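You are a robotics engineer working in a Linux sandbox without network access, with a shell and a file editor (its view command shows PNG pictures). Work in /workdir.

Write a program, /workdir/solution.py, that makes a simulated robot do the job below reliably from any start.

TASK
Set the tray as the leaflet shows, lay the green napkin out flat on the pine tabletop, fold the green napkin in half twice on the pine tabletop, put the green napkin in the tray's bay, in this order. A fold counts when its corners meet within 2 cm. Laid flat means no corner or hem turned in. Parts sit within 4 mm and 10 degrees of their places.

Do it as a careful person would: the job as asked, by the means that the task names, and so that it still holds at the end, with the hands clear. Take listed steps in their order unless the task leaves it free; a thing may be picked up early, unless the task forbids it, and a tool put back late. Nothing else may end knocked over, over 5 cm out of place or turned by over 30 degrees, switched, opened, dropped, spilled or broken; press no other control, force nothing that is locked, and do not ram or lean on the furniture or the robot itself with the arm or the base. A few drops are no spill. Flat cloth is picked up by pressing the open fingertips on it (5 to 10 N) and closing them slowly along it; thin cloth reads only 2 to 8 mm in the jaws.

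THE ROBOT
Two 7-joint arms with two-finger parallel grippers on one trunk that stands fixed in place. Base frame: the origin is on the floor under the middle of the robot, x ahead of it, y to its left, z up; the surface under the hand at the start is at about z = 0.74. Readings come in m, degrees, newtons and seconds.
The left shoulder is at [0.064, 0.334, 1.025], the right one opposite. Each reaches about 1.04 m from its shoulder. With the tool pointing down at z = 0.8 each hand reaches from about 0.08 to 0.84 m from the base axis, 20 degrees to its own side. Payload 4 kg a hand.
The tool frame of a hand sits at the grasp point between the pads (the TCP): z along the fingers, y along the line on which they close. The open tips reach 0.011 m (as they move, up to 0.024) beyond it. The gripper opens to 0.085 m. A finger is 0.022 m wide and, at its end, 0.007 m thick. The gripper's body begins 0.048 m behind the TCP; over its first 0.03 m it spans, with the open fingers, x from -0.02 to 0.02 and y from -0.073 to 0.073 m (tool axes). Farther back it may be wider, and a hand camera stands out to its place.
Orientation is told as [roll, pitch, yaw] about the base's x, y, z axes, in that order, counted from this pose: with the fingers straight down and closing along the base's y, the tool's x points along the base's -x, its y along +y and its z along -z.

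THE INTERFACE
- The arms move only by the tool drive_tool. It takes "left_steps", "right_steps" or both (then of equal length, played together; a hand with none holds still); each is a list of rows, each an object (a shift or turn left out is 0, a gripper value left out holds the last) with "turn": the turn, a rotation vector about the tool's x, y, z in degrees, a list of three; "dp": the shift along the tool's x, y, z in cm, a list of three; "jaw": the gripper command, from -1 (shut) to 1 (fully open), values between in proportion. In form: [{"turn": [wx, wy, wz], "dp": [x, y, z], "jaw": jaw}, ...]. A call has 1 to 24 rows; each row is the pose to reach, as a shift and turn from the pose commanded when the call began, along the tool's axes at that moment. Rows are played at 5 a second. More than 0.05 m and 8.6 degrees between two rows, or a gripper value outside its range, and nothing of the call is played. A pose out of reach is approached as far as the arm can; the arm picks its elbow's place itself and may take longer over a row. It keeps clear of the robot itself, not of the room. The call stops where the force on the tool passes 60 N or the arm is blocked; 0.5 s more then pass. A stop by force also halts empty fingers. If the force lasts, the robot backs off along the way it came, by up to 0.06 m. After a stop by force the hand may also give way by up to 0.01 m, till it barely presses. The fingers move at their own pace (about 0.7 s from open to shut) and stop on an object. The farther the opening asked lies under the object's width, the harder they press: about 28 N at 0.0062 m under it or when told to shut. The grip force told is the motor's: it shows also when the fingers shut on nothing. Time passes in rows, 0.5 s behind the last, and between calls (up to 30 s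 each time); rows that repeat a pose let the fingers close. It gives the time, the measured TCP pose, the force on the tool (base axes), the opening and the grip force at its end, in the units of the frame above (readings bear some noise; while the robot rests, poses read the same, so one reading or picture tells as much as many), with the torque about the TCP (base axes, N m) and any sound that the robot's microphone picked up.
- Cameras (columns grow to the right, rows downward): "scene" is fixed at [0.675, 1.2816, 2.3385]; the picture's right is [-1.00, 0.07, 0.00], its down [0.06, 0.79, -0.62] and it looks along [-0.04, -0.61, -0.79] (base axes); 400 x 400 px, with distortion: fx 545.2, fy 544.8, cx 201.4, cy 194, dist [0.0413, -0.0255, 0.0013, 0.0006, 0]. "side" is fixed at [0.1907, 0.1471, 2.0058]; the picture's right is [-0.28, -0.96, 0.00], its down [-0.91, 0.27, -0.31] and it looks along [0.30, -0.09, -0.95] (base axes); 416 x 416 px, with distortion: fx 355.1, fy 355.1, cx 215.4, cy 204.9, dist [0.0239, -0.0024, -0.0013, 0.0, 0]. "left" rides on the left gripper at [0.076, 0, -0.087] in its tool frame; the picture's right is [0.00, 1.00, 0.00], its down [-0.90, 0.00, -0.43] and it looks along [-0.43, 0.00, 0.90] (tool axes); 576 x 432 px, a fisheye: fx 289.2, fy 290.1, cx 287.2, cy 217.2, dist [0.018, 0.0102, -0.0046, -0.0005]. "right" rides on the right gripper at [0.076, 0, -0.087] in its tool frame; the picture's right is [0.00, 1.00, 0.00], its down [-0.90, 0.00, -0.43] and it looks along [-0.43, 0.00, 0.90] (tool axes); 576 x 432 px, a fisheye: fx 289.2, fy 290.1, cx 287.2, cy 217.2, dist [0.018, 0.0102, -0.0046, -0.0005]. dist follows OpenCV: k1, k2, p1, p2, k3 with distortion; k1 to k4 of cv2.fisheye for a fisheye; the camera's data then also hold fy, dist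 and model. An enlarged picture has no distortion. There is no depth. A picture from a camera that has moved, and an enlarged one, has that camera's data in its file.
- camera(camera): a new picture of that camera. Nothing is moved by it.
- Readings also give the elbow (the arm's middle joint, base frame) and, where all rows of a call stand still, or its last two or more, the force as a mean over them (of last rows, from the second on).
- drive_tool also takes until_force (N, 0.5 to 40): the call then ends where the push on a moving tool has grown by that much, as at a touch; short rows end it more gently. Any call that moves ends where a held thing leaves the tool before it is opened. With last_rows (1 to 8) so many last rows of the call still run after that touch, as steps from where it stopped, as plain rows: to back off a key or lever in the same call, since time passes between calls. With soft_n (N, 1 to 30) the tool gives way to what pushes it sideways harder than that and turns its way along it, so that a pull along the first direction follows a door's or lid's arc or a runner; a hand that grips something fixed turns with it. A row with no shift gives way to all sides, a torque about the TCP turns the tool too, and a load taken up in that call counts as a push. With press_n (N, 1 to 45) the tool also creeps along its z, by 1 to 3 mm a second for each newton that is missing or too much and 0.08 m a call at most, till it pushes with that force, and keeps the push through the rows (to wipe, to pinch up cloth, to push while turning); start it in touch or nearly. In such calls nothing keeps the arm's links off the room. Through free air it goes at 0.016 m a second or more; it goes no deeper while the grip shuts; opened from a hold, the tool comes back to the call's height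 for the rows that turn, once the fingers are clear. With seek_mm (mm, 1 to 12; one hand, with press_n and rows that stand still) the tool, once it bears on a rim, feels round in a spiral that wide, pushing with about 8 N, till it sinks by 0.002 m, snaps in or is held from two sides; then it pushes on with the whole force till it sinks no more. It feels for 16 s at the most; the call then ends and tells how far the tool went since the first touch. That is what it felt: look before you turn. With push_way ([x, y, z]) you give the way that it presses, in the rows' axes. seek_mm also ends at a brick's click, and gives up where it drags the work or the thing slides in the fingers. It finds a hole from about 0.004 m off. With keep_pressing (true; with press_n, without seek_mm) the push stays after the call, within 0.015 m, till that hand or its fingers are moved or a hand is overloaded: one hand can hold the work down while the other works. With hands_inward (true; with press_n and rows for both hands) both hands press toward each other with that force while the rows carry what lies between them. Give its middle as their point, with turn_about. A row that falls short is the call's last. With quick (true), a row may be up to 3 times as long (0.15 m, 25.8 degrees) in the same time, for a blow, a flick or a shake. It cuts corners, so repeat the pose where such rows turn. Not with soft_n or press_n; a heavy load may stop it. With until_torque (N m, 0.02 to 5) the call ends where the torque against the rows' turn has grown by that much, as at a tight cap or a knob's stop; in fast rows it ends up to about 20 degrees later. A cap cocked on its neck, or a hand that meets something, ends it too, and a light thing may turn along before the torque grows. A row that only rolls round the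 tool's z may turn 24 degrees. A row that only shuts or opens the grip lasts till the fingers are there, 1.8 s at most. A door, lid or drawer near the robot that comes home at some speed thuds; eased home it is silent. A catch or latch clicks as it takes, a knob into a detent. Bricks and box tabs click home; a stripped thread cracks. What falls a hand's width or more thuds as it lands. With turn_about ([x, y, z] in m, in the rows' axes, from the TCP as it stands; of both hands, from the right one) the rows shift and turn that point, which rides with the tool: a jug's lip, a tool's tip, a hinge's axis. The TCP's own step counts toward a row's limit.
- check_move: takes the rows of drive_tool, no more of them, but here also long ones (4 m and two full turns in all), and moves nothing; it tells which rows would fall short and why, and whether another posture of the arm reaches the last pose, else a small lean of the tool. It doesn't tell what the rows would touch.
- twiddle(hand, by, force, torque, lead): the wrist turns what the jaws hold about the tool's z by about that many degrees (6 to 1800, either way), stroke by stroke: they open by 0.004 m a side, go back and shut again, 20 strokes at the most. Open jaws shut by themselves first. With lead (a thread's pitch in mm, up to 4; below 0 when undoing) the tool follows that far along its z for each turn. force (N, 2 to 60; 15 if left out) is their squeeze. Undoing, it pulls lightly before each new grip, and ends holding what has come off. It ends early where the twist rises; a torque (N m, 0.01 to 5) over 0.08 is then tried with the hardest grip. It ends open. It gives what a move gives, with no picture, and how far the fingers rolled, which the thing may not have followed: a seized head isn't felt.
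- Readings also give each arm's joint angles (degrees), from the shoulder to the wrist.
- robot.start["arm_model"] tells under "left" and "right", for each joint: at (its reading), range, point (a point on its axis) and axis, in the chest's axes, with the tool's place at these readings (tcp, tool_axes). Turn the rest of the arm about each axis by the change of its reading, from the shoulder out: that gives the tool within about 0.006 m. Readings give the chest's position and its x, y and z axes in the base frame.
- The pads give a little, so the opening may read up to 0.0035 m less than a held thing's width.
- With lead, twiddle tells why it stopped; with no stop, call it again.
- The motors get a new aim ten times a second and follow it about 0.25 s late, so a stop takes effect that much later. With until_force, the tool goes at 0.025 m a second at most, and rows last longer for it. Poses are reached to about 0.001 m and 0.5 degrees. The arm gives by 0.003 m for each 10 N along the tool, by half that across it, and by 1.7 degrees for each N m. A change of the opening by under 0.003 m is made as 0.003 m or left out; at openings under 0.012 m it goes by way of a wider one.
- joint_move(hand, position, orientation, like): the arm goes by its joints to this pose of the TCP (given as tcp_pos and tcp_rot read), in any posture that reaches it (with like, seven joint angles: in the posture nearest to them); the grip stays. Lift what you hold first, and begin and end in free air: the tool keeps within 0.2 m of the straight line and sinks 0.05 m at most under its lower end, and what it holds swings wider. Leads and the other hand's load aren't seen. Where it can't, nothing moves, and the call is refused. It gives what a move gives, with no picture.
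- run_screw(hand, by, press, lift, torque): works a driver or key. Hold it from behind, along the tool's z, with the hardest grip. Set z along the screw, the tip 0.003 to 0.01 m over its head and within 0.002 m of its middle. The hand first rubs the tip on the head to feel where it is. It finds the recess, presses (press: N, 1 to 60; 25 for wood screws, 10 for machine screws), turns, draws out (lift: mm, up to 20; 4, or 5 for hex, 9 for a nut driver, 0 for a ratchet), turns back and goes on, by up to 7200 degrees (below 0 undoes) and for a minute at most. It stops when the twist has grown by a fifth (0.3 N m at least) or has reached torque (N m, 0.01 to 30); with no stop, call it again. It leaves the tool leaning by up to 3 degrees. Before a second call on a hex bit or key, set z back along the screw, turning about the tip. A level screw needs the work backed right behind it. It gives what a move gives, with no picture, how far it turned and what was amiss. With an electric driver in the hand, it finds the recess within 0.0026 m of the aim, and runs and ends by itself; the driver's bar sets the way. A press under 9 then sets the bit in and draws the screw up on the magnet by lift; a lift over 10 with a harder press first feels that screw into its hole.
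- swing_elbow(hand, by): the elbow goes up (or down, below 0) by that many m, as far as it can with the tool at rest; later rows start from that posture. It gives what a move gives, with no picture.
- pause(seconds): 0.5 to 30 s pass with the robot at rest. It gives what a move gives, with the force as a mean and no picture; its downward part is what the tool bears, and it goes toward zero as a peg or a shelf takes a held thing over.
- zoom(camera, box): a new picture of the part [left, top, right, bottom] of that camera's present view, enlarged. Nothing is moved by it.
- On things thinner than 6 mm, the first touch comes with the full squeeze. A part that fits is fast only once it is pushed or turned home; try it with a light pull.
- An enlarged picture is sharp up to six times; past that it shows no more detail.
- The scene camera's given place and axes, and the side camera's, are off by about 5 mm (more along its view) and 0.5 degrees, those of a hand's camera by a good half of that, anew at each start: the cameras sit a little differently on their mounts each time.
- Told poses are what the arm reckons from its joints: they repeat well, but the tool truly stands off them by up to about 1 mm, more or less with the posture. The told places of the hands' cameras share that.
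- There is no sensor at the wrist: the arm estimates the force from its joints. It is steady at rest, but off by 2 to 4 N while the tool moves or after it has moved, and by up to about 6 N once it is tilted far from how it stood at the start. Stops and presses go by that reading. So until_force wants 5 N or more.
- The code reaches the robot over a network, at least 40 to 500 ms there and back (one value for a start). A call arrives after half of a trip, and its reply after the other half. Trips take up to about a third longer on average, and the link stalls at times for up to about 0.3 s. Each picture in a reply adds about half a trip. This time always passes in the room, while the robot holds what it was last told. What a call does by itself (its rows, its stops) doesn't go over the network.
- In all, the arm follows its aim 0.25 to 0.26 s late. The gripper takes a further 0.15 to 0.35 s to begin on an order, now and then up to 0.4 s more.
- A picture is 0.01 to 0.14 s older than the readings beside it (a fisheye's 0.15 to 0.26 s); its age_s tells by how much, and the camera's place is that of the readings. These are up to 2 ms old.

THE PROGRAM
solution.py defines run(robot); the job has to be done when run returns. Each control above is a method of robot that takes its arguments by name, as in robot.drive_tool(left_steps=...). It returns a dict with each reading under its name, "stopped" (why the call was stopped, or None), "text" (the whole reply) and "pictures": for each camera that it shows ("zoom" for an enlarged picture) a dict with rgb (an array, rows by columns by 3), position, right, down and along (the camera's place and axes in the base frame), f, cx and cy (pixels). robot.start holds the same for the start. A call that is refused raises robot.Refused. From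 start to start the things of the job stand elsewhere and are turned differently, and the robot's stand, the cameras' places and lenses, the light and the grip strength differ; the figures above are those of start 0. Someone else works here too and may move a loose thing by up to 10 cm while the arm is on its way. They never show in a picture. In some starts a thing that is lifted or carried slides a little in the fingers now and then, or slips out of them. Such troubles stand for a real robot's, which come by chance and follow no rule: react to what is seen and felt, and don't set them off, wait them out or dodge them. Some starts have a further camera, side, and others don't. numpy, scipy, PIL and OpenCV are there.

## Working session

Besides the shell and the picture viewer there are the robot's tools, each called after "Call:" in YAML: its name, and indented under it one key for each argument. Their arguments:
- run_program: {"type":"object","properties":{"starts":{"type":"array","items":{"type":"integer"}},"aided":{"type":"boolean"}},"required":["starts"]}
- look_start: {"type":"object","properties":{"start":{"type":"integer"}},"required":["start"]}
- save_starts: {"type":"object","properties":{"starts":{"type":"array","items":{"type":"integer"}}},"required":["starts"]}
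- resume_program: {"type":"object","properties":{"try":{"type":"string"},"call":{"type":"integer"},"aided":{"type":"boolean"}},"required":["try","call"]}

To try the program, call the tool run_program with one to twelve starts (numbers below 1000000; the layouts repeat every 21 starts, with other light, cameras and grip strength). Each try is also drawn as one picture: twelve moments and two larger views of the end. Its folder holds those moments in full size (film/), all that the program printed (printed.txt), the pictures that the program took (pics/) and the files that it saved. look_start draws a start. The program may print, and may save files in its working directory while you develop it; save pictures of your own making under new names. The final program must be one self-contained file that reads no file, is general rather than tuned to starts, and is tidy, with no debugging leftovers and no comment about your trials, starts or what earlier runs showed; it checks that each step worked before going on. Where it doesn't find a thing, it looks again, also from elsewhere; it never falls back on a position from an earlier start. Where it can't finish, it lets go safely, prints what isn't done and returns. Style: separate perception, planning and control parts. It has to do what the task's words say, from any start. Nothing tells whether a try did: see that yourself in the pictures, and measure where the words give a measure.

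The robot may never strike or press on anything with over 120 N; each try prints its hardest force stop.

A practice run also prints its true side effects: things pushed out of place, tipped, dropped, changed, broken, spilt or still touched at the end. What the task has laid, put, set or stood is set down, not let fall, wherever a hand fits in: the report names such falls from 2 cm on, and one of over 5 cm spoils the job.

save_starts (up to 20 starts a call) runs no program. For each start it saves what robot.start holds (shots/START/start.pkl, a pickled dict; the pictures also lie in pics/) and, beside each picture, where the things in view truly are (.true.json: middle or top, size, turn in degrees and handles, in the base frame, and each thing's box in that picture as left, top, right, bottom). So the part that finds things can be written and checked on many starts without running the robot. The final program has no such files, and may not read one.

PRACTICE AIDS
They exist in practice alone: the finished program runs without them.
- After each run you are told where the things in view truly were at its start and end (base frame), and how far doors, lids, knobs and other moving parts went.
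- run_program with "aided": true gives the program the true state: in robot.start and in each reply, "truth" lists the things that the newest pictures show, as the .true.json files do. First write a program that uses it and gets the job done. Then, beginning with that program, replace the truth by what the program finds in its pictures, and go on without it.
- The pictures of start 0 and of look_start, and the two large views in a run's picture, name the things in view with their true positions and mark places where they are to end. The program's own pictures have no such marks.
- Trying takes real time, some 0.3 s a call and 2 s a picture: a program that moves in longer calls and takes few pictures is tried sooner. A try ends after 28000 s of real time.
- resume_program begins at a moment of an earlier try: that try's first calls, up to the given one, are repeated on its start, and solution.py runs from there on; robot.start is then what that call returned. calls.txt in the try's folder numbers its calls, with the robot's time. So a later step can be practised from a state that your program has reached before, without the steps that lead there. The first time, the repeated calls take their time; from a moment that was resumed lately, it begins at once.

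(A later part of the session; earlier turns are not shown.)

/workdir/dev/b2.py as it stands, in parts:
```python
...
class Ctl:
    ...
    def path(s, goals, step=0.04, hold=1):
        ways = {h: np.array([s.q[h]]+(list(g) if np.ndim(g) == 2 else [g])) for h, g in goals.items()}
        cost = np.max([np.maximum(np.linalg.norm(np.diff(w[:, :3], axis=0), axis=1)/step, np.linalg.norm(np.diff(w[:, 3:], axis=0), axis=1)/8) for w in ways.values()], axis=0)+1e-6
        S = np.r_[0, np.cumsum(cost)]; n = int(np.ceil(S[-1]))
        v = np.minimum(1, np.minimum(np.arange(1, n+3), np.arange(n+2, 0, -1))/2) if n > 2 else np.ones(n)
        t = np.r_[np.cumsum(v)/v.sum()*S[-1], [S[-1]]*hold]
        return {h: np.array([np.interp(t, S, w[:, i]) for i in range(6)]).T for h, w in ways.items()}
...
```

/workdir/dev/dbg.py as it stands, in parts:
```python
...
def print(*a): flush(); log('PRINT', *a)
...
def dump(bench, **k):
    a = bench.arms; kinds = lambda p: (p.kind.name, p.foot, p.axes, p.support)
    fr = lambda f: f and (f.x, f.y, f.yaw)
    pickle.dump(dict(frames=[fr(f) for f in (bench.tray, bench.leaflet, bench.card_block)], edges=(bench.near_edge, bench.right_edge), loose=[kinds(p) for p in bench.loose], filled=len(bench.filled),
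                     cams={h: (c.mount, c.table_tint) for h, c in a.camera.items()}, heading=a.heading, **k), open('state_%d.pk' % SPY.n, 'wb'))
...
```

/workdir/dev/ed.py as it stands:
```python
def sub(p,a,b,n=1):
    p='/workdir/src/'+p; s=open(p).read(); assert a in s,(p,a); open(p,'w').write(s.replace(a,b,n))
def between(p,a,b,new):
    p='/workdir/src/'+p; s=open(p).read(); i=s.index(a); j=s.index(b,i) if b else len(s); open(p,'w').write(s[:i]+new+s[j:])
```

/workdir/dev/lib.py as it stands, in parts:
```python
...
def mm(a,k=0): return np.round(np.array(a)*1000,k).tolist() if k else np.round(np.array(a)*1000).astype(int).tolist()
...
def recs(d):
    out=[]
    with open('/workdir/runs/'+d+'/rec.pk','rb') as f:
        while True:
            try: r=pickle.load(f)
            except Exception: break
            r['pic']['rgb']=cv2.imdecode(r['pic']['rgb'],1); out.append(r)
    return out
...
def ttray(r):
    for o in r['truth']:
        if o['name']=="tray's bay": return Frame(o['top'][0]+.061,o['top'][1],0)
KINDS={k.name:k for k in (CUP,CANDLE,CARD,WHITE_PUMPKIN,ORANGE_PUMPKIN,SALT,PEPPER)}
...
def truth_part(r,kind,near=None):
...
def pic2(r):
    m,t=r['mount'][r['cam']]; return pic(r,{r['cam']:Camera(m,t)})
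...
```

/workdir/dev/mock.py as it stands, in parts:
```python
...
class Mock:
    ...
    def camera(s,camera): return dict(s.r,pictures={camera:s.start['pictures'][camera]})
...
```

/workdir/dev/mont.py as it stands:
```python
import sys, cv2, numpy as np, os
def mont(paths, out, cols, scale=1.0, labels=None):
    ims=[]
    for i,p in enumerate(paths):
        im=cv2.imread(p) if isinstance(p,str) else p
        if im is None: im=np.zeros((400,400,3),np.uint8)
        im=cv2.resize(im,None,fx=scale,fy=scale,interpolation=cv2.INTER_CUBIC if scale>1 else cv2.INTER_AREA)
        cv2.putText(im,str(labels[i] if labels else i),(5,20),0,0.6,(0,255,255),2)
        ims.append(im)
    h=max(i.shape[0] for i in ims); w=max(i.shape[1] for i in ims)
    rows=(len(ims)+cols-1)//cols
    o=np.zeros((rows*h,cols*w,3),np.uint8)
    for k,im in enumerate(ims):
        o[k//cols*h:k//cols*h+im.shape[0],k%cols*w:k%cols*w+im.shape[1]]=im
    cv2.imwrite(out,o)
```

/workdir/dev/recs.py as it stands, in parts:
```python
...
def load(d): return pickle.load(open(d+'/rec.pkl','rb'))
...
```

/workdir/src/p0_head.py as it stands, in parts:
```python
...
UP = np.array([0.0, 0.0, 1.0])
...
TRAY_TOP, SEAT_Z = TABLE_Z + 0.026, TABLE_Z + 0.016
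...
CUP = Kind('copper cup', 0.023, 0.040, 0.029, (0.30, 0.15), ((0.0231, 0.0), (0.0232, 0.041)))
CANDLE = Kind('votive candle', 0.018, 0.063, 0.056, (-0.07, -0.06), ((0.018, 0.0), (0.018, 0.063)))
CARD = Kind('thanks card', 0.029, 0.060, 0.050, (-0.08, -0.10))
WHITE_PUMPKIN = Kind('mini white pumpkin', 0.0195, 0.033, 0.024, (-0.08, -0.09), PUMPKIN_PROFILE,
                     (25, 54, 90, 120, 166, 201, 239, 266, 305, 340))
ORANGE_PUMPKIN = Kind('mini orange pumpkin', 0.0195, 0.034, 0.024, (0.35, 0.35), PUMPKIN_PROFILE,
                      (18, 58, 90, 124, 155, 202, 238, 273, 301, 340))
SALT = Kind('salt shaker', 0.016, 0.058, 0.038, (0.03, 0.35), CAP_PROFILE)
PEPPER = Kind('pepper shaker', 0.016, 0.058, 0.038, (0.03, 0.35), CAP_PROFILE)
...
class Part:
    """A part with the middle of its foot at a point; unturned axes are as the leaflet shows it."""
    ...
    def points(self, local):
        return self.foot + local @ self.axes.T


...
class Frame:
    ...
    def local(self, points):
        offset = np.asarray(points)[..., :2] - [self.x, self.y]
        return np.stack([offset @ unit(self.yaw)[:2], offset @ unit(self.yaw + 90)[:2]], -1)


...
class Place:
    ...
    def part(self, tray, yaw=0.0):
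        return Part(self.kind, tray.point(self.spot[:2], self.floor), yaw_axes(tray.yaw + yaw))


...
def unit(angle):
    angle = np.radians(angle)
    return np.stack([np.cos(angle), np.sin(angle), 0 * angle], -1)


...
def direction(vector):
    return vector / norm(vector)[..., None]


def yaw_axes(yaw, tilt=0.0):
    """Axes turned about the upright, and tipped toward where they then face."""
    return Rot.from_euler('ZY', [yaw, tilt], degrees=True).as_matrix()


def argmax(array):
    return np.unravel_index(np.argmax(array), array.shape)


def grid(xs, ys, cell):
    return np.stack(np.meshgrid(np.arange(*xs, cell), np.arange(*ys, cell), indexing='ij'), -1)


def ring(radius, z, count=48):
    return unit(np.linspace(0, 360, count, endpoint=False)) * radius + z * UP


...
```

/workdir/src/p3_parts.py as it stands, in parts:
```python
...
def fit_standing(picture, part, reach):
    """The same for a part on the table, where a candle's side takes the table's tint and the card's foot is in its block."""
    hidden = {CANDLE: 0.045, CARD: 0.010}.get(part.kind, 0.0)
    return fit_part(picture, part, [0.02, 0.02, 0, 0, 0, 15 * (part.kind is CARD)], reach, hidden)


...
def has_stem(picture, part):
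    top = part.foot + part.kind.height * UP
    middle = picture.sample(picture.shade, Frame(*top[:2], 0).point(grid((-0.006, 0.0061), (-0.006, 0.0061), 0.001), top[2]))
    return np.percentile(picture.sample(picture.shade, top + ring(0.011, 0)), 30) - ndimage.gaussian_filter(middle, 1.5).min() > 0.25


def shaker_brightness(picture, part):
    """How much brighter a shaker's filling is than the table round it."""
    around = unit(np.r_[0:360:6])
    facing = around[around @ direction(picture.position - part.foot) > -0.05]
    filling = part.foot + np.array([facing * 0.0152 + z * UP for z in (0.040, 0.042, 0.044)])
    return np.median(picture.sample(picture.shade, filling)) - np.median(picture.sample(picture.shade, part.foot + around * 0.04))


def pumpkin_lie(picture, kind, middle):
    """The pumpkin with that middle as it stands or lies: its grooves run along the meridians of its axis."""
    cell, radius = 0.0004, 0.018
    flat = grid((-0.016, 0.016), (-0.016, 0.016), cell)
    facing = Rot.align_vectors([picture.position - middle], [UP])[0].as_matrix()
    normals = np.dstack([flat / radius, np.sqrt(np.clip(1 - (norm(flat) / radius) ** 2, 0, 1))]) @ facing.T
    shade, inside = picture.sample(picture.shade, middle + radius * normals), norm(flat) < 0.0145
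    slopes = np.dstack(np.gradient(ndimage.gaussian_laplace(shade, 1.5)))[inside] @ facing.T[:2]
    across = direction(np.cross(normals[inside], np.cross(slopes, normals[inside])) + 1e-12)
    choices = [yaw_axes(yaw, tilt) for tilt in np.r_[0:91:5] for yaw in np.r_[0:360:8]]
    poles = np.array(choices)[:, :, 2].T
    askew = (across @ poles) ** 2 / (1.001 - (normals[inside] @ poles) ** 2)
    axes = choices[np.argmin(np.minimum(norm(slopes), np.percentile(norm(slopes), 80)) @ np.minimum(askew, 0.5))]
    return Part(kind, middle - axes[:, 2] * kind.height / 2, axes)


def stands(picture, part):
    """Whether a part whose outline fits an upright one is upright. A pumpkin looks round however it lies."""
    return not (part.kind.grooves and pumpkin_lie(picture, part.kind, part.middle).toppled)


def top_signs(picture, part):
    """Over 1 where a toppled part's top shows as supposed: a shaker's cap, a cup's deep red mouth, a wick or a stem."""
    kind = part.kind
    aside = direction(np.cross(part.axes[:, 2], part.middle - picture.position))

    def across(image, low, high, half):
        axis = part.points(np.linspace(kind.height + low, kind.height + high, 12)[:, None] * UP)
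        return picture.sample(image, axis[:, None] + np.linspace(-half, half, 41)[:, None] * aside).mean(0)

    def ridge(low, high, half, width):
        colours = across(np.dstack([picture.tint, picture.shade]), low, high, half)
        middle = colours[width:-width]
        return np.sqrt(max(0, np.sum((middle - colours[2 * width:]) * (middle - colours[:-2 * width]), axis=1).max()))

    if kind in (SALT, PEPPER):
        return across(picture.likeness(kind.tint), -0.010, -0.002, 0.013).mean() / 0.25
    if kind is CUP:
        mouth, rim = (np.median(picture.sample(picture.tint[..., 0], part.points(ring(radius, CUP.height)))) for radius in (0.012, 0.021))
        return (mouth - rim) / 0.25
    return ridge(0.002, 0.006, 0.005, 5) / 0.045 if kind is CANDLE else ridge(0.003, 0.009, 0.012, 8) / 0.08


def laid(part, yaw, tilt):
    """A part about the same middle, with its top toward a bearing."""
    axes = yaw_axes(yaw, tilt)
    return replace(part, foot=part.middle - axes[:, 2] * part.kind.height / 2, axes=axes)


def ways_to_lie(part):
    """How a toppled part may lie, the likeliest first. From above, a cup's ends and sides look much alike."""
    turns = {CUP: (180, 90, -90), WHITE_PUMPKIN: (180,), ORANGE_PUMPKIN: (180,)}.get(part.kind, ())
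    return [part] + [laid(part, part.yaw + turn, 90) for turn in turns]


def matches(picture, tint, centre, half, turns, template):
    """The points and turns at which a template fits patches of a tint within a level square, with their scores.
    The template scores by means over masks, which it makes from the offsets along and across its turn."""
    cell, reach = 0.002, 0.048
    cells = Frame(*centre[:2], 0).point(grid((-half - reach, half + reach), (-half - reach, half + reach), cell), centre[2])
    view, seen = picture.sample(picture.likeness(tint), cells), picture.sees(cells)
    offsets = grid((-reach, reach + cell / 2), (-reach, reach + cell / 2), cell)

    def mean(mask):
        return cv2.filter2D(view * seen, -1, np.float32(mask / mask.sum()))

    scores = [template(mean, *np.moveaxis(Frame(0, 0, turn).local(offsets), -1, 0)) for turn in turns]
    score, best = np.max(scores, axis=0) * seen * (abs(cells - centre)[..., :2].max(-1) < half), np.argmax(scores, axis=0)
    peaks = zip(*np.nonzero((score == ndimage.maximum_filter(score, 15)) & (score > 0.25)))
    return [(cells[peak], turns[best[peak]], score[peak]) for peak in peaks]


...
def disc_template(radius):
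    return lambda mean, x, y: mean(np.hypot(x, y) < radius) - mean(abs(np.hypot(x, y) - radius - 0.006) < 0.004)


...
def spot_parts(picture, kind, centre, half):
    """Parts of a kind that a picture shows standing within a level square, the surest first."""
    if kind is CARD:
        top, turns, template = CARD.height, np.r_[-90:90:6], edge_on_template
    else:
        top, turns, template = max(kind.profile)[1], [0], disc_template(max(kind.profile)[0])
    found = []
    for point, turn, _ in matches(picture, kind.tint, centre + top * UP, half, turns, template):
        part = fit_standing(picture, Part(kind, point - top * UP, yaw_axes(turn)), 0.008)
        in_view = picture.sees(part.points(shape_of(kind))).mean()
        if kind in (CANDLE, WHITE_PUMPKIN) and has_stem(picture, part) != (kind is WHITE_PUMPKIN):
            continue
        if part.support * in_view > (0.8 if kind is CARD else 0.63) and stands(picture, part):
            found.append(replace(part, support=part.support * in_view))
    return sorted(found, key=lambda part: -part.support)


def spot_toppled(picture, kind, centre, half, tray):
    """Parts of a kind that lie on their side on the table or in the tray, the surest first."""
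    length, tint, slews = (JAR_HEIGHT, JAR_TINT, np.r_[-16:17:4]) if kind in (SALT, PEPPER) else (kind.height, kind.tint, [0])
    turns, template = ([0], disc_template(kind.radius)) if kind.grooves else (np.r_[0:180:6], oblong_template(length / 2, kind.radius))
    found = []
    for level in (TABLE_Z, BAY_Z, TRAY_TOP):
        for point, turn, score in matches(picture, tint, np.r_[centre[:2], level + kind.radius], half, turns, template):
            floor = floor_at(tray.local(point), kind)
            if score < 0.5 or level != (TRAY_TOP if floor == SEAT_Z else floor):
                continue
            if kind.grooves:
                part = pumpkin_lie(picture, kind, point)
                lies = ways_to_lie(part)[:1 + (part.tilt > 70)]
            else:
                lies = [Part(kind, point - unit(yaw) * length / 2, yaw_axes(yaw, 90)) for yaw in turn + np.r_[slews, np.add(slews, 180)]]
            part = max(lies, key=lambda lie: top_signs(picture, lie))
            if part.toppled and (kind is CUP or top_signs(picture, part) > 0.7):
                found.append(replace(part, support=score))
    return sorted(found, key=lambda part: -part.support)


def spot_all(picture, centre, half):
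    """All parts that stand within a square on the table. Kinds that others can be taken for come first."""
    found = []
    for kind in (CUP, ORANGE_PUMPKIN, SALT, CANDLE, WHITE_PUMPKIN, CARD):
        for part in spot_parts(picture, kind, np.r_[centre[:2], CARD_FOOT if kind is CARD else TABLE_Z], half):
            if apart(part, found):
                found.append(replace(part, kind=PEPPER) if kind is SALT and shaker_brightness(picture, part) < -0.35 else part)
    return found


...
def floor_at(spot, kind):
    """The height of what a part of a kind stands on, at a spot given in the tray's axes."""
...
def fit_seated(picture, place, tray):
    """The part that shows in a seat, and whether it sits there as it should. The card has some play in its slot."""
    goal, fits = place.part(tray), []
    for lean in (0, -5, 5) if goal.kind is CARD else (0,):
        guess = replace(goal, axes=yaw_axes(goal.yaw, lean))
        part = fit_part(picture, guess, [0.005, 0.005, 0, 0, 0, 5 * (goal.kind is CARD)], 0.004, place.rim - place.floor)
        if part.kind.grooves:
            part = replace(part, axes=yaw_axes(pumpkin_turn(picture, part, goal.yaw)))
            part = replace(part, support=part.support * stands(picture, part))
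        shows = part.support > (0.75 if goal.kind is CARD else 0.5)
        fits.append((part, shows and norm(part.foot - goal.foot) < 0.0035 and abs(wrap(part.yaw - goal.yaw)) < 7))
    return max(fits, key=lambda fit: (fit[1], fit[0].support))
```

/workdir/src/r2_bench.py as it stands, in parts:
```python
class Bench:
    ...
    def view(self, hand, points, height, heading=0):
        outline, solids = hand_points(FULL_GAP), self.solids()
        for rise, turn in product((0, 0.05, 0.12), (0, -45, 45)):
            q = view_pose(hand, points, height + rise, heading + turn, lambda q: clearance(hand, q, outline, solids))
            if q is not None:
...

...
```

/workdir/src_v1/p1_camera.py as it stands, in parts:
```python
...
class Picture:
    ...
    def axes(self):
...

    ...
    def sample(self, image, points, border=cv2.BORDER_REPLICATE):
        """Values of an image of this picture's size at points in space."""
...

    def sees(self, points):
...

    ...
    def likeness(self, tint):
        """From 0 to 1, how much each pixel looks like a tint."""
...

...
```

View /workdir/dev/a.png

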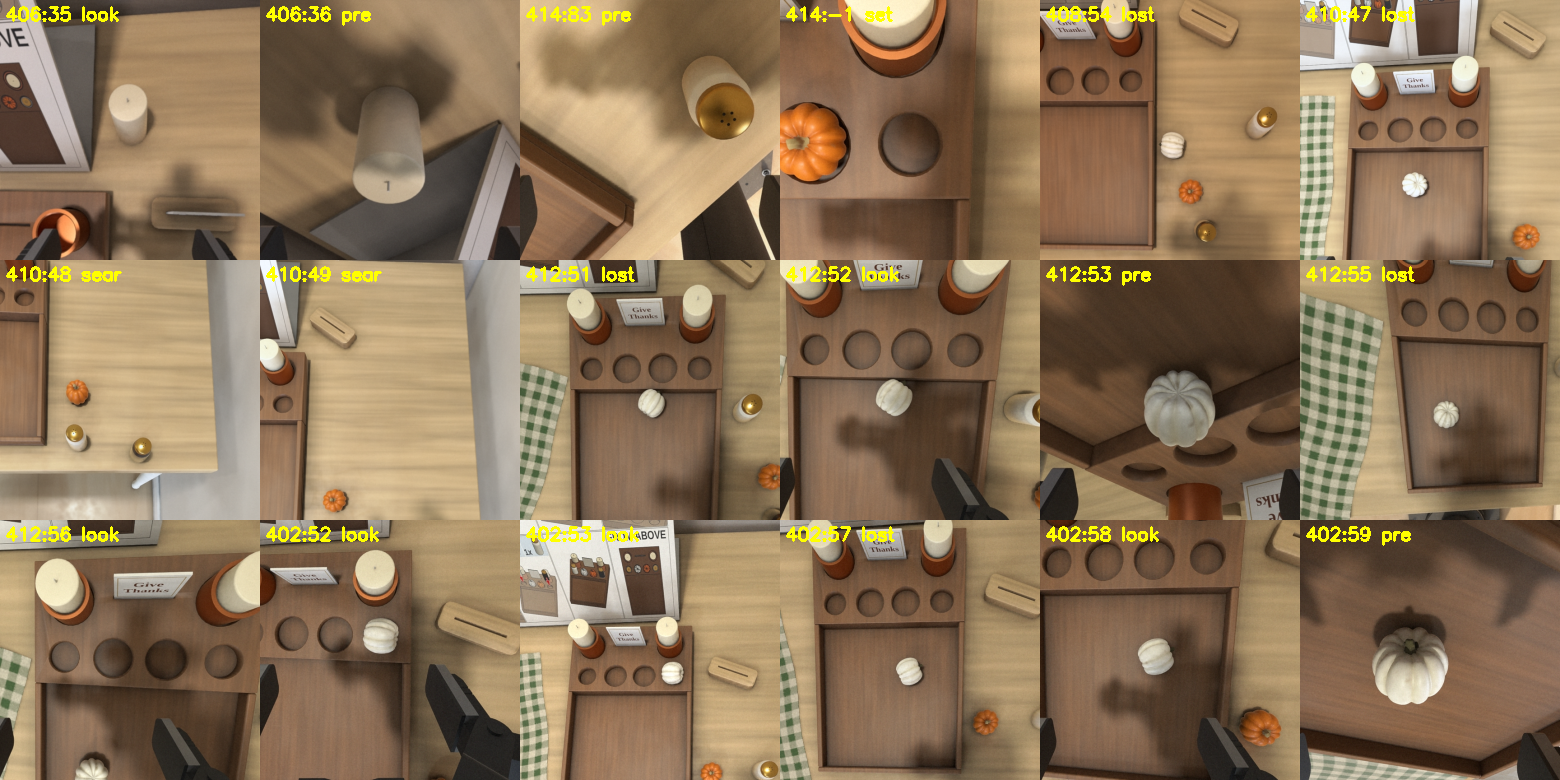

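```bash
cd /workdir/dev; python - <<'E'
from ed import *
between('p3_parts.py','def stands(','def laid(','''def top_signs(picture, part):
    """Over 1 where a part's top shows as supposed: a cup's deep red mouth, a shaker's cap, a wick or a stem."""
    kind = part.kind
    aside = direction(np.cross(part.axes[:, 2], part.middle - picture.position))

    def round_top(image, radius):
        return np.median(picture.sample(image, part.points(ring(radius, kind.height - 0.001))))

    def across_top(image, low, high, half):
        axis = part.points(np.linspace(kind.height + low, kind.height + high, 12)[:, None] * UP)
        return picture.sample(image, axis[:, None] + np.linspace(-half, half, 41)[:, None] * aside).mean(0)

    if kind is CUP:
        return (round_top(picture.tint[..., 0], 0.012) - round_top(picture.tint[..., 0], 0.021)) / 0.25
    if kind in (SALT, PEPPER):
        return across_top(picture.likeness(kind.tint), -0.010, -0.002, 0.013).mean() / 0.25
    if kind is CANDLE:
        colours = across_top(np.dstack([picture.tint, picture.shade]), 0.002, 0.006, 0.005)
        return np.sqrt(max(0, np.sum((colours[5:-5] - colours[10:]) * (colours[5:-5] - colours[:-10]), axis=1).max())) / 0.045
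    patch = part.points(kind.height * UP) + grid((-0.004, 0.0041), (-0.004, 0.0041), 0.0005) @ facing(picture, part.middle).T[:2]
    signs = -picture.shade if kind is WHITE_PUMPKIN else -picture.tint[..., 0]
    return (ndimage.gaussian_filter(picture.sample(signs, patch), 2).max() - round_top(signs, 0.011)) / STEM[kind]


def stands(picture, part):
    """Whether a part whose outline fits an upright one is upright. A pumpkin looks round however it lies."""
    return not (part.kind.grooves and pumpkin_lie(picture, part.kind, part.middle).toppled)


''')
sub('p3_parts.py','''def pumpkin_lie(picture, kind, middle):''','''def facing(picture, point):
    """Axes whose z points from a point to the camera."""
    return Rot.align_vectors([picture.position - point], [UP])[0].as_matrix()


def pumpkin_lie(picture, kind, middle):''')
sub('p3_parts.py','''    facing = Rot.align_vectors([picture.position - middle], [UP])[0].as_matrix()
''','''    view = facing(picture, middle)
''')
sub('p3_parts.py','0, 1))]) @ facing.T','0, 1))]) @ view.T')
sub('p3_parts.py','[inside] @ facing.T[:2]','[inside] @ view.T[:2]')
sub('p3_parts.py','''    facing = around[around @ direction(picture.position - part.foot) > -0.05]
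    filling = part.foot + np.array([facing * 0.0152''','''    shown = around[around @ direction(picture.position - part.foot) > -0.05]
    filling = part.foot + np.array([shown * 0.0152''')
sub('p3_parts.py','/ STEM[kind]','/ 1')
E
cat > t49.py <<'E'
from lib import *
import collections
if not os.path.exists('pumpk2.pk'):
    D=[]
    for d in sorted(os.listdir('../runs')):
        if d[:3] not in ('034','035','040'): continue
        R=recs(d); tray=ttray(R[0]); n=0
        for k,r in enumerate(R):
            t=r['tag'].split()
            if t and (t[0]=='search' and k<12 or len(t)==2 and t[1].endswith('pum') and t[0] in ('look','set','lost','pre')): D.append((d,k,r,tray))
    pickle.dump(D,open('pumpk2.pk','wb'))
D=pickle.load(open('pumpk2.pk','rb')); out=collections.defaultdict(list)
for d,k,r,tray in D:
  p=None
  for kind in (WHITE_PUMPKIN,ORANGE_PUMPKIN):
    os_=[o for o in r['truth'] if o['name']==kind.name]
    if not os_: continue
    p=p or pic2(r); o=os_[0]; c=np.array(o['centre']); 
    if not p.sees(c+ring(.025,0)).all(): continue
    if o['tilt']<5:
        t=fit_standing(p,truth_part(r,kind),.004)
        if t.support<.6: continue
        f=pumpkin_lie(p,kind,t.middle); out[kind.name[5:8],r['tag'][:4]].append((f.tilt,top_signs(p,t),top_signs(p,f)))
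    elif r['tag'][-7:-3] in kind.name:
        lev=floor_at(tray.local(c),kind); lev=TRAY_TOP if lev==SEAT_Z else lev
        M=matches(p,kind.tint,np.r_[c[:2],lev+kind.radius],.02,[0],disc_template(kind.radius))
        for pt,_,sc in M:
            f=pumpkin_lie(p,kind,pt); g=laid(f,f.yaw+180,180-f.tilt); v=lambda f: np.degrees(np.arccos(f.axes[:,2]@direction(p.position-f.middle)))
            print(d[-3:],k,r['tag'],'true',o['tilt'],'sc %.2f'%sc,mm(pt-c),'az%d t%d'%(f.yaw,f.tilt),'view%d %.2f | view%d %.2f'%(v(f),top_signs(p,f),v(g),top_signs(p,g)))
for k,v in sorted(out.items()): v=np.array(v); print(k,len(v),'tilt max',v[:,0].max().round(),'signs min/5%/med',np.percentile(v[:,1],[0,5,50]).round(2),np.percentile(v[:,2],[0,5,50]).round(2))
E
python t49.py | awk '!(/^41[02]/ && ++n[$1]>9)'
```

```text
231 39 lost oranpum true 79 sc 0.90 [-2, 4, 0] az-96 t75 view72 0.29 | view107 0.21
231 40 look oranpum true 79 sc 0.91 [0, 6, 0] az88 t90 view90 0.40 | view89 0.41
231 41 look oranpum true 79 sc 0.92 [0, 4, 0] az-96 t75 view74 0.34 | view105 0.41
231 42 pre oranpum true 79 sc 0.81 [0, 8, 0] az-96 t90 view67 0.43 | view112 0.38
231 44 set oranpum true 79 sc 0.88 [-2, 6, 10] az-72 t80 view80 0.42 | view99 0.28
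237 44 lost oranpum true 66 sc 0.92 [-4, -2, -1] az32 t70 view76 0.34 | view103 0.33
237 45 look oranpum true 66 sc 0.89 [-4, -2, -1] az32 t70 view69 0.42 | view110 0.13
237 46 look oranpum true 66 sc 0.89 [-4, -2, -1] az32 t70 view69 0.45 | view110 0.16
237 47 pre oranpum true 66 sc 0.72 [-4, -2, -1] az32 t59 view35 0.43 | view144 0.10
237 49 set oranpum true 66 sc 0.85 [-4, 2, 9] az-24 t70 view69 0.42 | view110 0.28
402 51 lost whitpum true 106 sc 0.93 [-8, -2, 10] az-96 t75 view65 0.43 | view114 0.66
402 52 look whitpum true 106 sc 0.96 [-4, -2, 10] az-96 t75 view74 0.96 | view105 0.58
402 53 look whitpum true 106 sc 0.97 [-8, -2, 10] az88 t90 view96 0.79 | view83 0.84
402 54 look whitpum true 106 sc 0.96 [-4, -2, 10] az-96 t80 view79 0.97 | view100 0.65
402 55 pre whitpum true 106 sc 0.66 [0, 4, 10] az-32 t65 view57 0.11 | view122 -0.20
402 57 lost whitpum true 90 sc 0.95 [-4, 4, 1] az-64 t89 view89 1.34 | view90 0.77
402 58 look whitpum true 90 sc 0.97 [-4, 4, 1] az112 t90 view89 0.62 | view90 1.26
402 59 pre whitpum true 90 sc 0.70 [-10, 18, 1] az24 t39 view63 0.14 | view116 0.33
402 71 lost oranpum true 83 sc 0.91 [-2, 6, 0] az-87 t89 view85 0.42 | view94 0.30
402 72 look oranpum true 83 sc 0.89 [-2, 6, 0] az-87 t85 view84 0.44 | view95 0.34
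402 73 pre oranpum true 83 sc 0.56 [0, 0, 0] az-87 t59 view5 0.51 | view174 0.49
408 54 lost whitpum true 92 sc 0.81 [-2, -2, 0] az80 t85 view89 0.95 | view90 0.94
410 47 lost whitpum true 153 sc 0.99 [-2, -2, 3] az-112 t25 view15 0.21 | view164 0.09
410 53 look whitpum true 153 sc 0.99 [-2, -2, 3] az-96 t19 view19 0.28 | view160 0.17
410 54 look whitpum true 153 sc 0.96 [-2, -2, 3] az-120 t25 view18 0.21 | view161 0.05
410 55 look whitpum true 153 sc 0.99 [-2, -2, 3] az-104 t19 view20 0.29 | view159 0.15
410 56 look whitpum true 153 sc 0.95 [-2, -2, 3] az-112 t25 view22 0.21 | view157 0.02
410 62 look whitpum true 153 sc 0.99 [-2, -2, 3] az-96 t19 view20 0.29 | view159 0.19
410 63 look whitpum true 153 sc 0.96 [-2, -2, 3] az-112 t25 view22 0.21 | view157 0.02
410 64 look whitpum true 153 sc 0.99 [-2, -2, 3] az-96 t19 view19 0.28 | view160 0.17
410 65 look whitpum true 153 sc 0.96 [-2, -2, 3] az-112 t25 view21 0.22 | view158 0.02
412 51 lost whitpum true 90 sc 0.98 [-4, 2, 0] az-40 t80 view85 1.51 | view94 0.68
412 52 look whitpum true 90 sc 0.96 [-4, 2, 0] az144 t89 view90 0.61 | view89 1.29
412 53 pre whitpum true 90 sc 0.65 [-6, 4, 0] az144 t65 view13 0.15 | view166 0.18
412 53 pre whitpum true 90 sc 0.66 [16, -12, 0] az160 t25 view33 0.83 | view146 -0.06
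412 55 lost whitpum true 153 sc 0.98 [-2, 0, 3] az-32 t24 view26 0.27 | view153 -0.01
412 57 look whitpum true 153 sc 0.95 [-2, 0, 3] az-40 t25 view13 0.25 | view166 0.26
412 63 look whitpum true 153 sc 0.96 [-2, 0, 3] az-32 t24 view25 0.27 | view154 0.09
412 64 look whitpum true 153 sc 0.98 [0, 0, 3] az-56 t19 view24 0.27 | view155 0.02
412 70 look whitpum true 153 sc 0.96 [-2, 0, 3] az-32 t24 view25 0.27 | view154 0.11
414 72 lost oranpum true 60 sc 0.94 [-2, -4, -3] az64 t70 view68 0.37 | view111 0.31
414 73 look oranpum true 60 sc 0.92 [-2, -2, -3] az64 t65 view65 0.37 | view114 0.02
414 74 pre oranpum true 60 sc 0.59 [-12, -20, -3] az64 t85 view25 0.41 | view154 0.20
414 74 pre oranpum true 60 sc 0.49 [0, 0, -3] az64 t50 view4 0.45 | view175 0.45
('ora', 'look') 68 tilt max 10.0 signs min/5%/med [0.34 0.37 0.4 ] [0.3  0.33 0.4 ]
('ora', 'lost') 9 tilt max 10.0 signs min/5%/med [0.34 0.34 0.4 ] [0.33 0.33 0.39]
('ora', 'pre ') 29 tilt max 15.0 signs min/5%/med [0.34 0.37 0.39] [0.28 0.35 0.37]
('ora', 'sear') 53 tilt max 10.0 signs min/5%/med [0.27 0.31 0.36] [0.22 0.28 0.35]
('ora', 'set ') 24 tilt max 5.0 signs min/5%/med [0.42 0.43 0.44] [0.42 0.42 0.44]
('whi', 'look') 66 tilt max 10.0 signs min/5%/med [1.04 1.1  1.26] [1.06 1.11 1.26]
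('whi', 'lost') 8 tilt max 10.0 signs min/5%/med [1.19 1.21 1.3 ] [1.18 1.21 1.29]
('whi', 'pre ') 31 tilt max 10.0 signs min/5%/med [1.25 1.29 1.39] [1.27 1.31 1.38]
('whi', 'sear') 55 tilt max 15.0 signs min/5%/med [1.02 1.06 1.16] [1.04 1.06 1.16]
('whi', 'set ') 25 tilt max 5.0 signs min/5%/med [1.33 1.36 1.44] [1.3  1.35 1.42]
```

```bash
cd /workdir/dev; grep "DROP az124" ../runs/040_start404/log.txt | cut -c1-330; python - <<'E'
from ed import *
between('p3_parts.py',"    signs = -picture.shade if kind","def laid(",'''    paler, least = (picture.shade, 0.6) if kind is WHITE_PUMPKIN else (picture.tint[..., 0], 0.18)
    return (round_top(paler, 0.011) - ndimage.gaussian_filter(picture.sample(paler, patch), 2).min()) / least


def stands(picture, part):
    """Whether what has the outline of an upright part is one. A pumpkin looks round however it lies, and an empty
    well can look like a shaker's cap."""
    if part.kind.grooves and pumpkin_lie(picture, part.kind, part.middle).toppled:
        return False
    return part.kind in (CUP, CANDLE, CARD) or top_signs(picture, part) > 1


''')
between('p3_parts.py','def ways_to_lie(','def matches(','''def ways_to_lie(part):
    """How a toppled part may lie, the likeliest first. From above, a cup's ends and sides look much alike, and so do
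    a pumpkin's ends."""
    turns = (180, 90, -90) if part.kind is CUP else (180,) if part.kind.grooves else ()
    return [part] + [laid(part, part.yaw + turn, max(part.tilt, 180 - part.tilt)) for turn in turns]


''')
between('p3_parts.py','''            if kind.grooves:
                part = pumpkin_lie(picture, kind, point)''','def spot_all(','''            if kind.grooves:
                lies = ways_to_lie(pumpkin_lie(picture, kind, point))
            else:
                lies = [Part(kind, point - unit(yaw) * length / 2, yaw_axes(yaw, 90)) for yaw in turn + np.r_[slews, np.add(slews, 180)]]
            signs = [top_signs(picture, lie) for lie in lies]
            part = lies[int(signs[0] < 1) if lies[0].tilt < 72 else np.argmax(signs)]
            if part.toppled and (kind is CUP or kind.grooves or max(signs) > 0.8):
                found.append(replace(part, support=score))
    return sorted(found, key=lambda part: -part.support)


''')
sub('p3_parts.py','''            part = replace(part, support=part.support * stands(picture, part))
''','''        part = replace(part, support=part.support * stands(picture, part))
''')
sub('p3_parts.py','''        if kind in (CANDLE, WHITE_PUMPKIN) and has_stem(picture, part) != (kind is WHITE_PUMPKIN):
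            continue
        if part.support * in_view > (0.8 if kind is CARD else 0.63) and stands(picture, part):
''','''        if kind is CANDLE and top_signs(picture, replace(part, kind=WHITE_PUMPKIN, foot=part.foot + 0.03 * UP)) > 1:
            continue
        if part.support * in_view > (0.8 if kind is CARD else 0.63) and stands(picture, part):
''')
E
grep -n "has_stem" ../src/*.py; cat > t50.py <<'E'
from lib import *
import collections
out=collections.defaultdict(list)
for d in sorted(os.listdir('../runs')):
    if d[:3] not in ('034','035'): continue
    for k,r in enumerate(recs(d)):
        if r['tag'][:3] not in ('sea','loo','set','los'): continue
        p=None
        for o in r['truth']:
            kind=KINDS.get(o['name']); c=np.array(o.get('centre',[0,0,0]))
            if kind not in (SALT,PEPPER,CANDLE,WHITE_PUMPKIN) or o['tilt']>3: continue
            p=p or pic2(r)
            if not p.sees(c+ring(.025,.03)).all(): continue
            t=fit_standing(p,truth_part(r,kind,c),.004)
            if t.support<.6: continue
            if kind in (SALT,PEPPER): out[kind.name,r['tag'][:3]].append((top_signs(p,t),0))
            else:
                if kind is WHITE_PUMPKIN:
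                    F=matches(p,CANDLE.tint,np.r_[c[:2],t.foot[2]+.063],.03,[0],disc_template(.018))
                    if not F: continue
                    t=fit_standing(p,Part(CANDLE,F[0][0]-.063*UP,np.eye(3)),.008)
                    if t.support<.6: continue
                out[kind.name,r['tag'][:3]].append((top_signs(p,replace(t,kind=WHITE_PUMPKIN,foot=t.foot+.03*UP)),has_stem(p,t)))
for k,v in sorted(out.items()): v=np.array(v,float); print(k,len(v),np.percentile(v[:,0],[0,5,50,95,100]).round(2),v[:,1].mean().round(2))
E
python t50.py
```

```text
coppcup k23 look 0.98 [-1, 0, 0] E28 E25 g0/-10/0  gap 0.0456  DROP az124 LOST at [141, -96, 156] gap 0.0 [([139, 74, 36], 0), ([142, -78, 45], 31)] E15 T [0.1, -0.3] 0.0 seen 0.53 [-1, 1] 0 set [-4, 3, 5, 'tilt', 31] OK t226 n116
../src/p3_parts.py:52:def has_stem(picture, part):
('mini white pumpkin', 'loo') 6 [1.78 1.83 2.03 2.16 2.19] 1.0
('mini white pumpkin', 'los') 2 [2.2  2.21 2.23 2.25 2.25] 1.0
('mini white pumpkin', 'sea') 66 [1.62 1.72 1.94 2.26 2.32] 1.0
('pepper shaker', 'loo') 46 [2.79 3.01 3.63 3.95 3.96] 0.0
('pepper shaker', 'los') 1 [3.71 3.71 3.71 3.71 3.71] 0.0
('pepper shaker', 'sea') 51 [2.82 2.85 3.44 3.93 3.94] 0.0
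('pepper shaker', 'set') 21 [3.36 3.62 3.87 3.94 3.96] 0.0
('salt shaker', 'loo') 42 [2.62 2.91 3.41 3.91 3.94] 0.0
('salt shaker', 'los') 1 [3.36 3.36 3.36 3.36 3.36] 0.0
('salt shaker', 'sea') 47 [2.37 2.62 3.49 3.84 3.88] 0.0
('salt shaker', 'set') 21 [3.49 3.55 3.82 3.95 3.99] 0.0
('votive candle', 'loo') 64 [0.08 0.13 0.24 0.37 0.47] 0.0
('votive candle', 'los') 4 [0.22 0.23 0.29 0.31 0.32] 0.0
('votive candle', 'sea') 112 [0.03 0.1  0.22 0.33 0.41] 0.0
('votive candle', 'set') 46 [0.08 0.09 0.12 0.21 0.25] 0.0
```

```bash
cd /workdir; ls; wc -l src/*; cat dev/build.sh; cat src/p0_head.py
```

```text
dev
pics
runs
shots
solution.py
src
src_v1
start0
  196 src/p0_head.py
  169 src/p1_camera.py
   79 src/p2_tray.py
  260 src/p3_parts.py
   79 src/p4_napkin.py
  113 src/q1_poses.py
  222 src/q2_grasps.py
  108 src/q3_folds.py
  114 src/r1_arms.py
  143 src/r2_bench.py
  209 src/r3_tray.py
  216 src/r4_napkin.py
   28 src/r9_run.py
 1936 total
#!/bin/bash
# build.sh [dev files to append]; no args = final program
cd /workdir; cat src/p*.py src/q*.py src/r*.py "$@" > solution.py; python -m pyflakes solution.py 2>/dev/null; python -c "import ast;ast.parse(open('solution.py').read())"; wc -l solution.py
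"""Sets the guest tray as its leaflet shows, folds the napkin twice and lays it in the tray's bay.

Lengths are in metres and angles in degrees, in the robot's base frame.
"""
from collections import Counter
from contextlib import suppress
from dataclasses import dataclass, replace
from itertools import product

import cv2
import numpy as np
from scipy import ndimage, optimize
from scipy.spatial.transform import Rotation as Rot

# ======================================================================================================
# The robot and the things of the job
# ======================================================================================================

HANDS = ('left', 'right')
SHOULDER = {'left': np.array([0.064, 0.334, 1.025]), 'right': np.array([0.064, -0.334, 1.025])}
UPPER_ARM, FOREARM, HAND_LENGTH, ELBOW_ROOM = 0.4208, 0.3143, 0.3095, 0.075
FULL_GAP = 0.085
CARRY_RISE, HEADROOM = 0.07, 0.024
CAMERA_SEAT = np.array([0.076, 0.0, -0.087])
CAMERA_AXES = np.array([[0, 1, 0], [-0.9026, 0, -0.4304], [-0.4304, 0, 0.9026]]).T
UP = np.array([0.0, 0.0, 1.0])

TABLE_Z, WALL_GAP = 0.740, 0.04
TRAY_TOP, SEAT_Z = TABLE_Z + 0.026, TABLE_Z + 0.016
TRAY_HALF = np.array([0.180, 0.115])
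BAY_CENTRE, BAY_HALF, BAY_Z = np.array([-0.0625, 0.0]), np.array([0.1113, 0.108]), TABLE_Z + 0.008
WELLS = [(0.138, 0.074, 0.0245), (0.138, -0.074, 0.0245), (0.0795, 0.027, 0.0215), (0.0795, -0.027, 0.0215),
         (0.0795, 0.081, 0.0175), (0.0795, -0.081, 0.0175)]
SLOT, SLOT_HALF = (0.142, 0.0), (0.0015, 0.030)
CARD_BLOCK_HALF, CARD_BLOCK_TOP, CARD_FOOT = (0.0175, 0.045), TABLE_Z + 0.016, TABLE_Z + 0.006
LEAFLET_HALF, LEAFLET_HEIGHT = np.array([0.097, 0.210]), 0.265
CHECK_SIDE, NAPKIN_Z = 0.016, TABLE_Z + 0.001
OPEN, HALVED, QUARTERED = np.array([0.350, 0.350]), np.array([0.350, 0.175]), np.array([0.175, 0.175])
PINE_TINT, WALNUT_TINT, PAPER_TINT = np.array([0.18, 0.31]), np.array([0.12, -0.05]), np.array([-0.12, -0.20])
CREAM_TINT, GREENNESS = np.array([-0.10, -0.10]), np.float32([-1.0, 0.5])


@dataclass(frozen=True)
class Kind:
    """A kind of part. grip is the height at which the pads take it; profile gives the radii and heights of what
    shows the tint; grooves are the bearings of a pumpkin's grooves as it stands in the leaflet."""
    name: str
    radius: float
    height: float
    grip: float
    tint: tuple
    profile: tuple = ()
    grooves: tuple = ()


PUMPKIN_PROFILE = ((0.009, 0.0), (0.015, 0.005), (0.0185, 0.011), (0.0193, 0.018), (0.0186, 0.024), (0.016, 0.030), (0.010, 0.034))
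CAP_PROFILE = ((0.0135, 0.047), (0.0135, 0.052), (0.011, 0.056), (0.006, 0.058))
CUP = Kind('copper cup', 0.023, 0.040, 0.029, (0.30, 0.15), ((0.0231, 0.0), (0.0232, 0.041)))
CANDLE = Kind('votive candle', 0.018, 0.063, 0.056, (-0.07, -0.06), ((0.018, 0.0), (0.018, 0.063)))
CARD = Kind('thanks card', 0.029, 0.060, 0.050, (-0.08, -0.10))
WHITE_PUMPKIN = Kind('mini white pumpkin', 0.0195, 0.033, 0.024, (-0.08, -0.09), PUMPKIN_PROFILE,
                     (25, 54, 90, 120, 166, 201, 239, 266, 305, 340))
ORANGE_PUMPKIN = Kind('mini orange pumpkin', 0.0195, 0.034, 0.024, (0.35, 0.35), PUMPKIN_PROFILE,
                      (18, 58, 90, 124, 155, 202, 238, 273, 301, 340))
SALT = Kind('salt shaker', 0.016, 0.058, 0.038, (0.03, 0.35), CAP_PROFILE)
PEPPER = Kind('pepper shaker', 0.016, 0.058, 0.038, (0.03, 0.35), CAP_PROFILE)
JAR_HEIGHT, JAR_TINT = 0.046, (-0.06, -0.16)


@dataclass(frozen=True, eq=False)
class Part:
    """A part with the middle of its foot at a point; unturned axes are as the leaflet shows it."""
    kind: Kind
    foot: np.ndarray
    axes: np.ndarray
    support: float = 1.0

    @property
    def yaw(self):
        return wrap(bearing(self.axes[:, 1]) - 90)

    @property
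    def tilt(self):
        return np.degrees(np.arccos(np.clip(self.axes[2, 2], -1, 1)))

    @property
    def toppled(self):
        return self.tilt > 25

    @property
    def middle(self):
        return self.foot + self.axes[:, 2] * self.kind.height / 2

    def points(self, local):
        return self.foot + local @ self.axes.T


@dataclass(frozen=True)
class Frame:
    """A place and a turn on the table."""
    x: float
    y: float
    yaw: float

    def point(self, local, z):
        local = np.asarray(local, float)
        return (np.array([self.x, self.y, 0]) + local[..., :1] * unit(self.yaw) + local[..., 1:2] * unit(self.yaw + 90)
                + np.asarray(z)[..., None] * UP)

    def local(self, points):
        offset = np.asarray(points)[..., :2] - [self.x, self.y]
        return np.stack([offset @ unit(self.yaw)[:2], offset @ unit(self.yaw + 90)[:2]], -1)


@dataclass(frozen=True)
class Place:
    """Where in the tray a part belongs, with the heights of the floor and of the rim of its seat."""
    kind: Kind
    spot: tuple
    floor: float = SEAT_Z
    rim: float = TRAY_TOP

    def part(self, tray, yaw=0.0):
        return Part(self.kind, tray.point(self.spot[:2], self.floor), yaw_axes(tray.yaw + yaw))


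LEAFLET_STEPS = (Place(CUP, WELLS[0]), Place(CUP, WELLS[1]),
                 *(Place(CANDLE, well, SEAT_Z + 0.004, SEAT_Z + CUP.height) for well in WELLS[:2]), Place(CARD, SLOT),
                 Place(WHITE_PUMPKIN, WELLS[2]), Place(ORANGE_PUMPKIN, WELLS[3]), Place(SALT, WELLS[4]), Place(PEPPER, WELLS[5]))


class Trouble(Exception):
    """A step did not work."""


def unit(angle):
    angle = np.radians(angle)
    return np.stack([np.cos(angle), np.sin(angle), 0 * angle], -1)


def bearing(vector):
    return np.degrees(np.arctan2(vector[..., 1], vector[..., 0]))


def wrap(angle, period=360):
    return (angle + period / 2) % period - period / 2


def norm(vector):
    return np.linalg.norm(vector, axis=-1)


def direction(vector):
    return vector / norm(vector)[..., None]


def yaw_axes(yaw, tilt=0.0):
    """Axes turned about the upright, and tipped toward where they then face."""
    return Rot.from_euler('ZY', [yaw, tilt], degrees=True).as_matrix()


def argmax(array):
    return np.unravel_index(np.argmax(array), array.shape)


def grid(xs, ys, cell):
    return np.stack(np.meshgrid(np.arange(*xs, cell), np.arange(*ys, cell), indexing='ij'), -1)


def ring(radius, z, count=48):
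    return unit(np.linspace(0, 360, count, endpoint=False)) * radius + z * UP


def box(half, levels):
    return np.array([(x * half[0], y * half[1], z) for z in levels for x, y in ((1, 1), (-1, 1), (-1, -1), (1, -1))])


def square(centre, half, height=0.0):
    return centre + box((half, half), [0, height])


def tip_length(gap):
    """How far the fingertips reach beyond the TCP at an opening."""
    return np.interp(gap, [0, 0.02, 0.035, 0.05, 0.07, FULL_GAP], [0.0245, 0.024, 0.0228, 0.0207, 0.016, 0.011])


def hand_pieces(gap):
    """Convex pieces that make up the fingers and the palm at an opening, as points in the hand's own axes."""
    def section(back, side):
        thick = np.interp(back, [0, 0.015, 0.0375, 0.051, 0.085], [0.007, 0.009, 0.016, 0.032, 0.067 - gap / 2])
        wide = np.interp(back, [0.025, 0.035, 0.055], [0.011, 0.014, 0.020])
        inner = np.interp(back, [0.045, 0.07], [gap / 2, 0.005])
        return [(x, side * y, tip_length(gap) - back) for x in (-wide, 0, wide) for y in np.linspace(inner, gap / 2 + thick, 3)]

    fingers = [np.array(section(back, side) + section(back + 0.0085, side)) for back in np.r_[0:0.08:0.0085] for side in (-1, 1)]
    return fingers + [ring(0.038, -0.075, 12), np.vstack([box((0.02, y), [-0.048, -0.075]) for y in (0.01, 0.03)])]
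```

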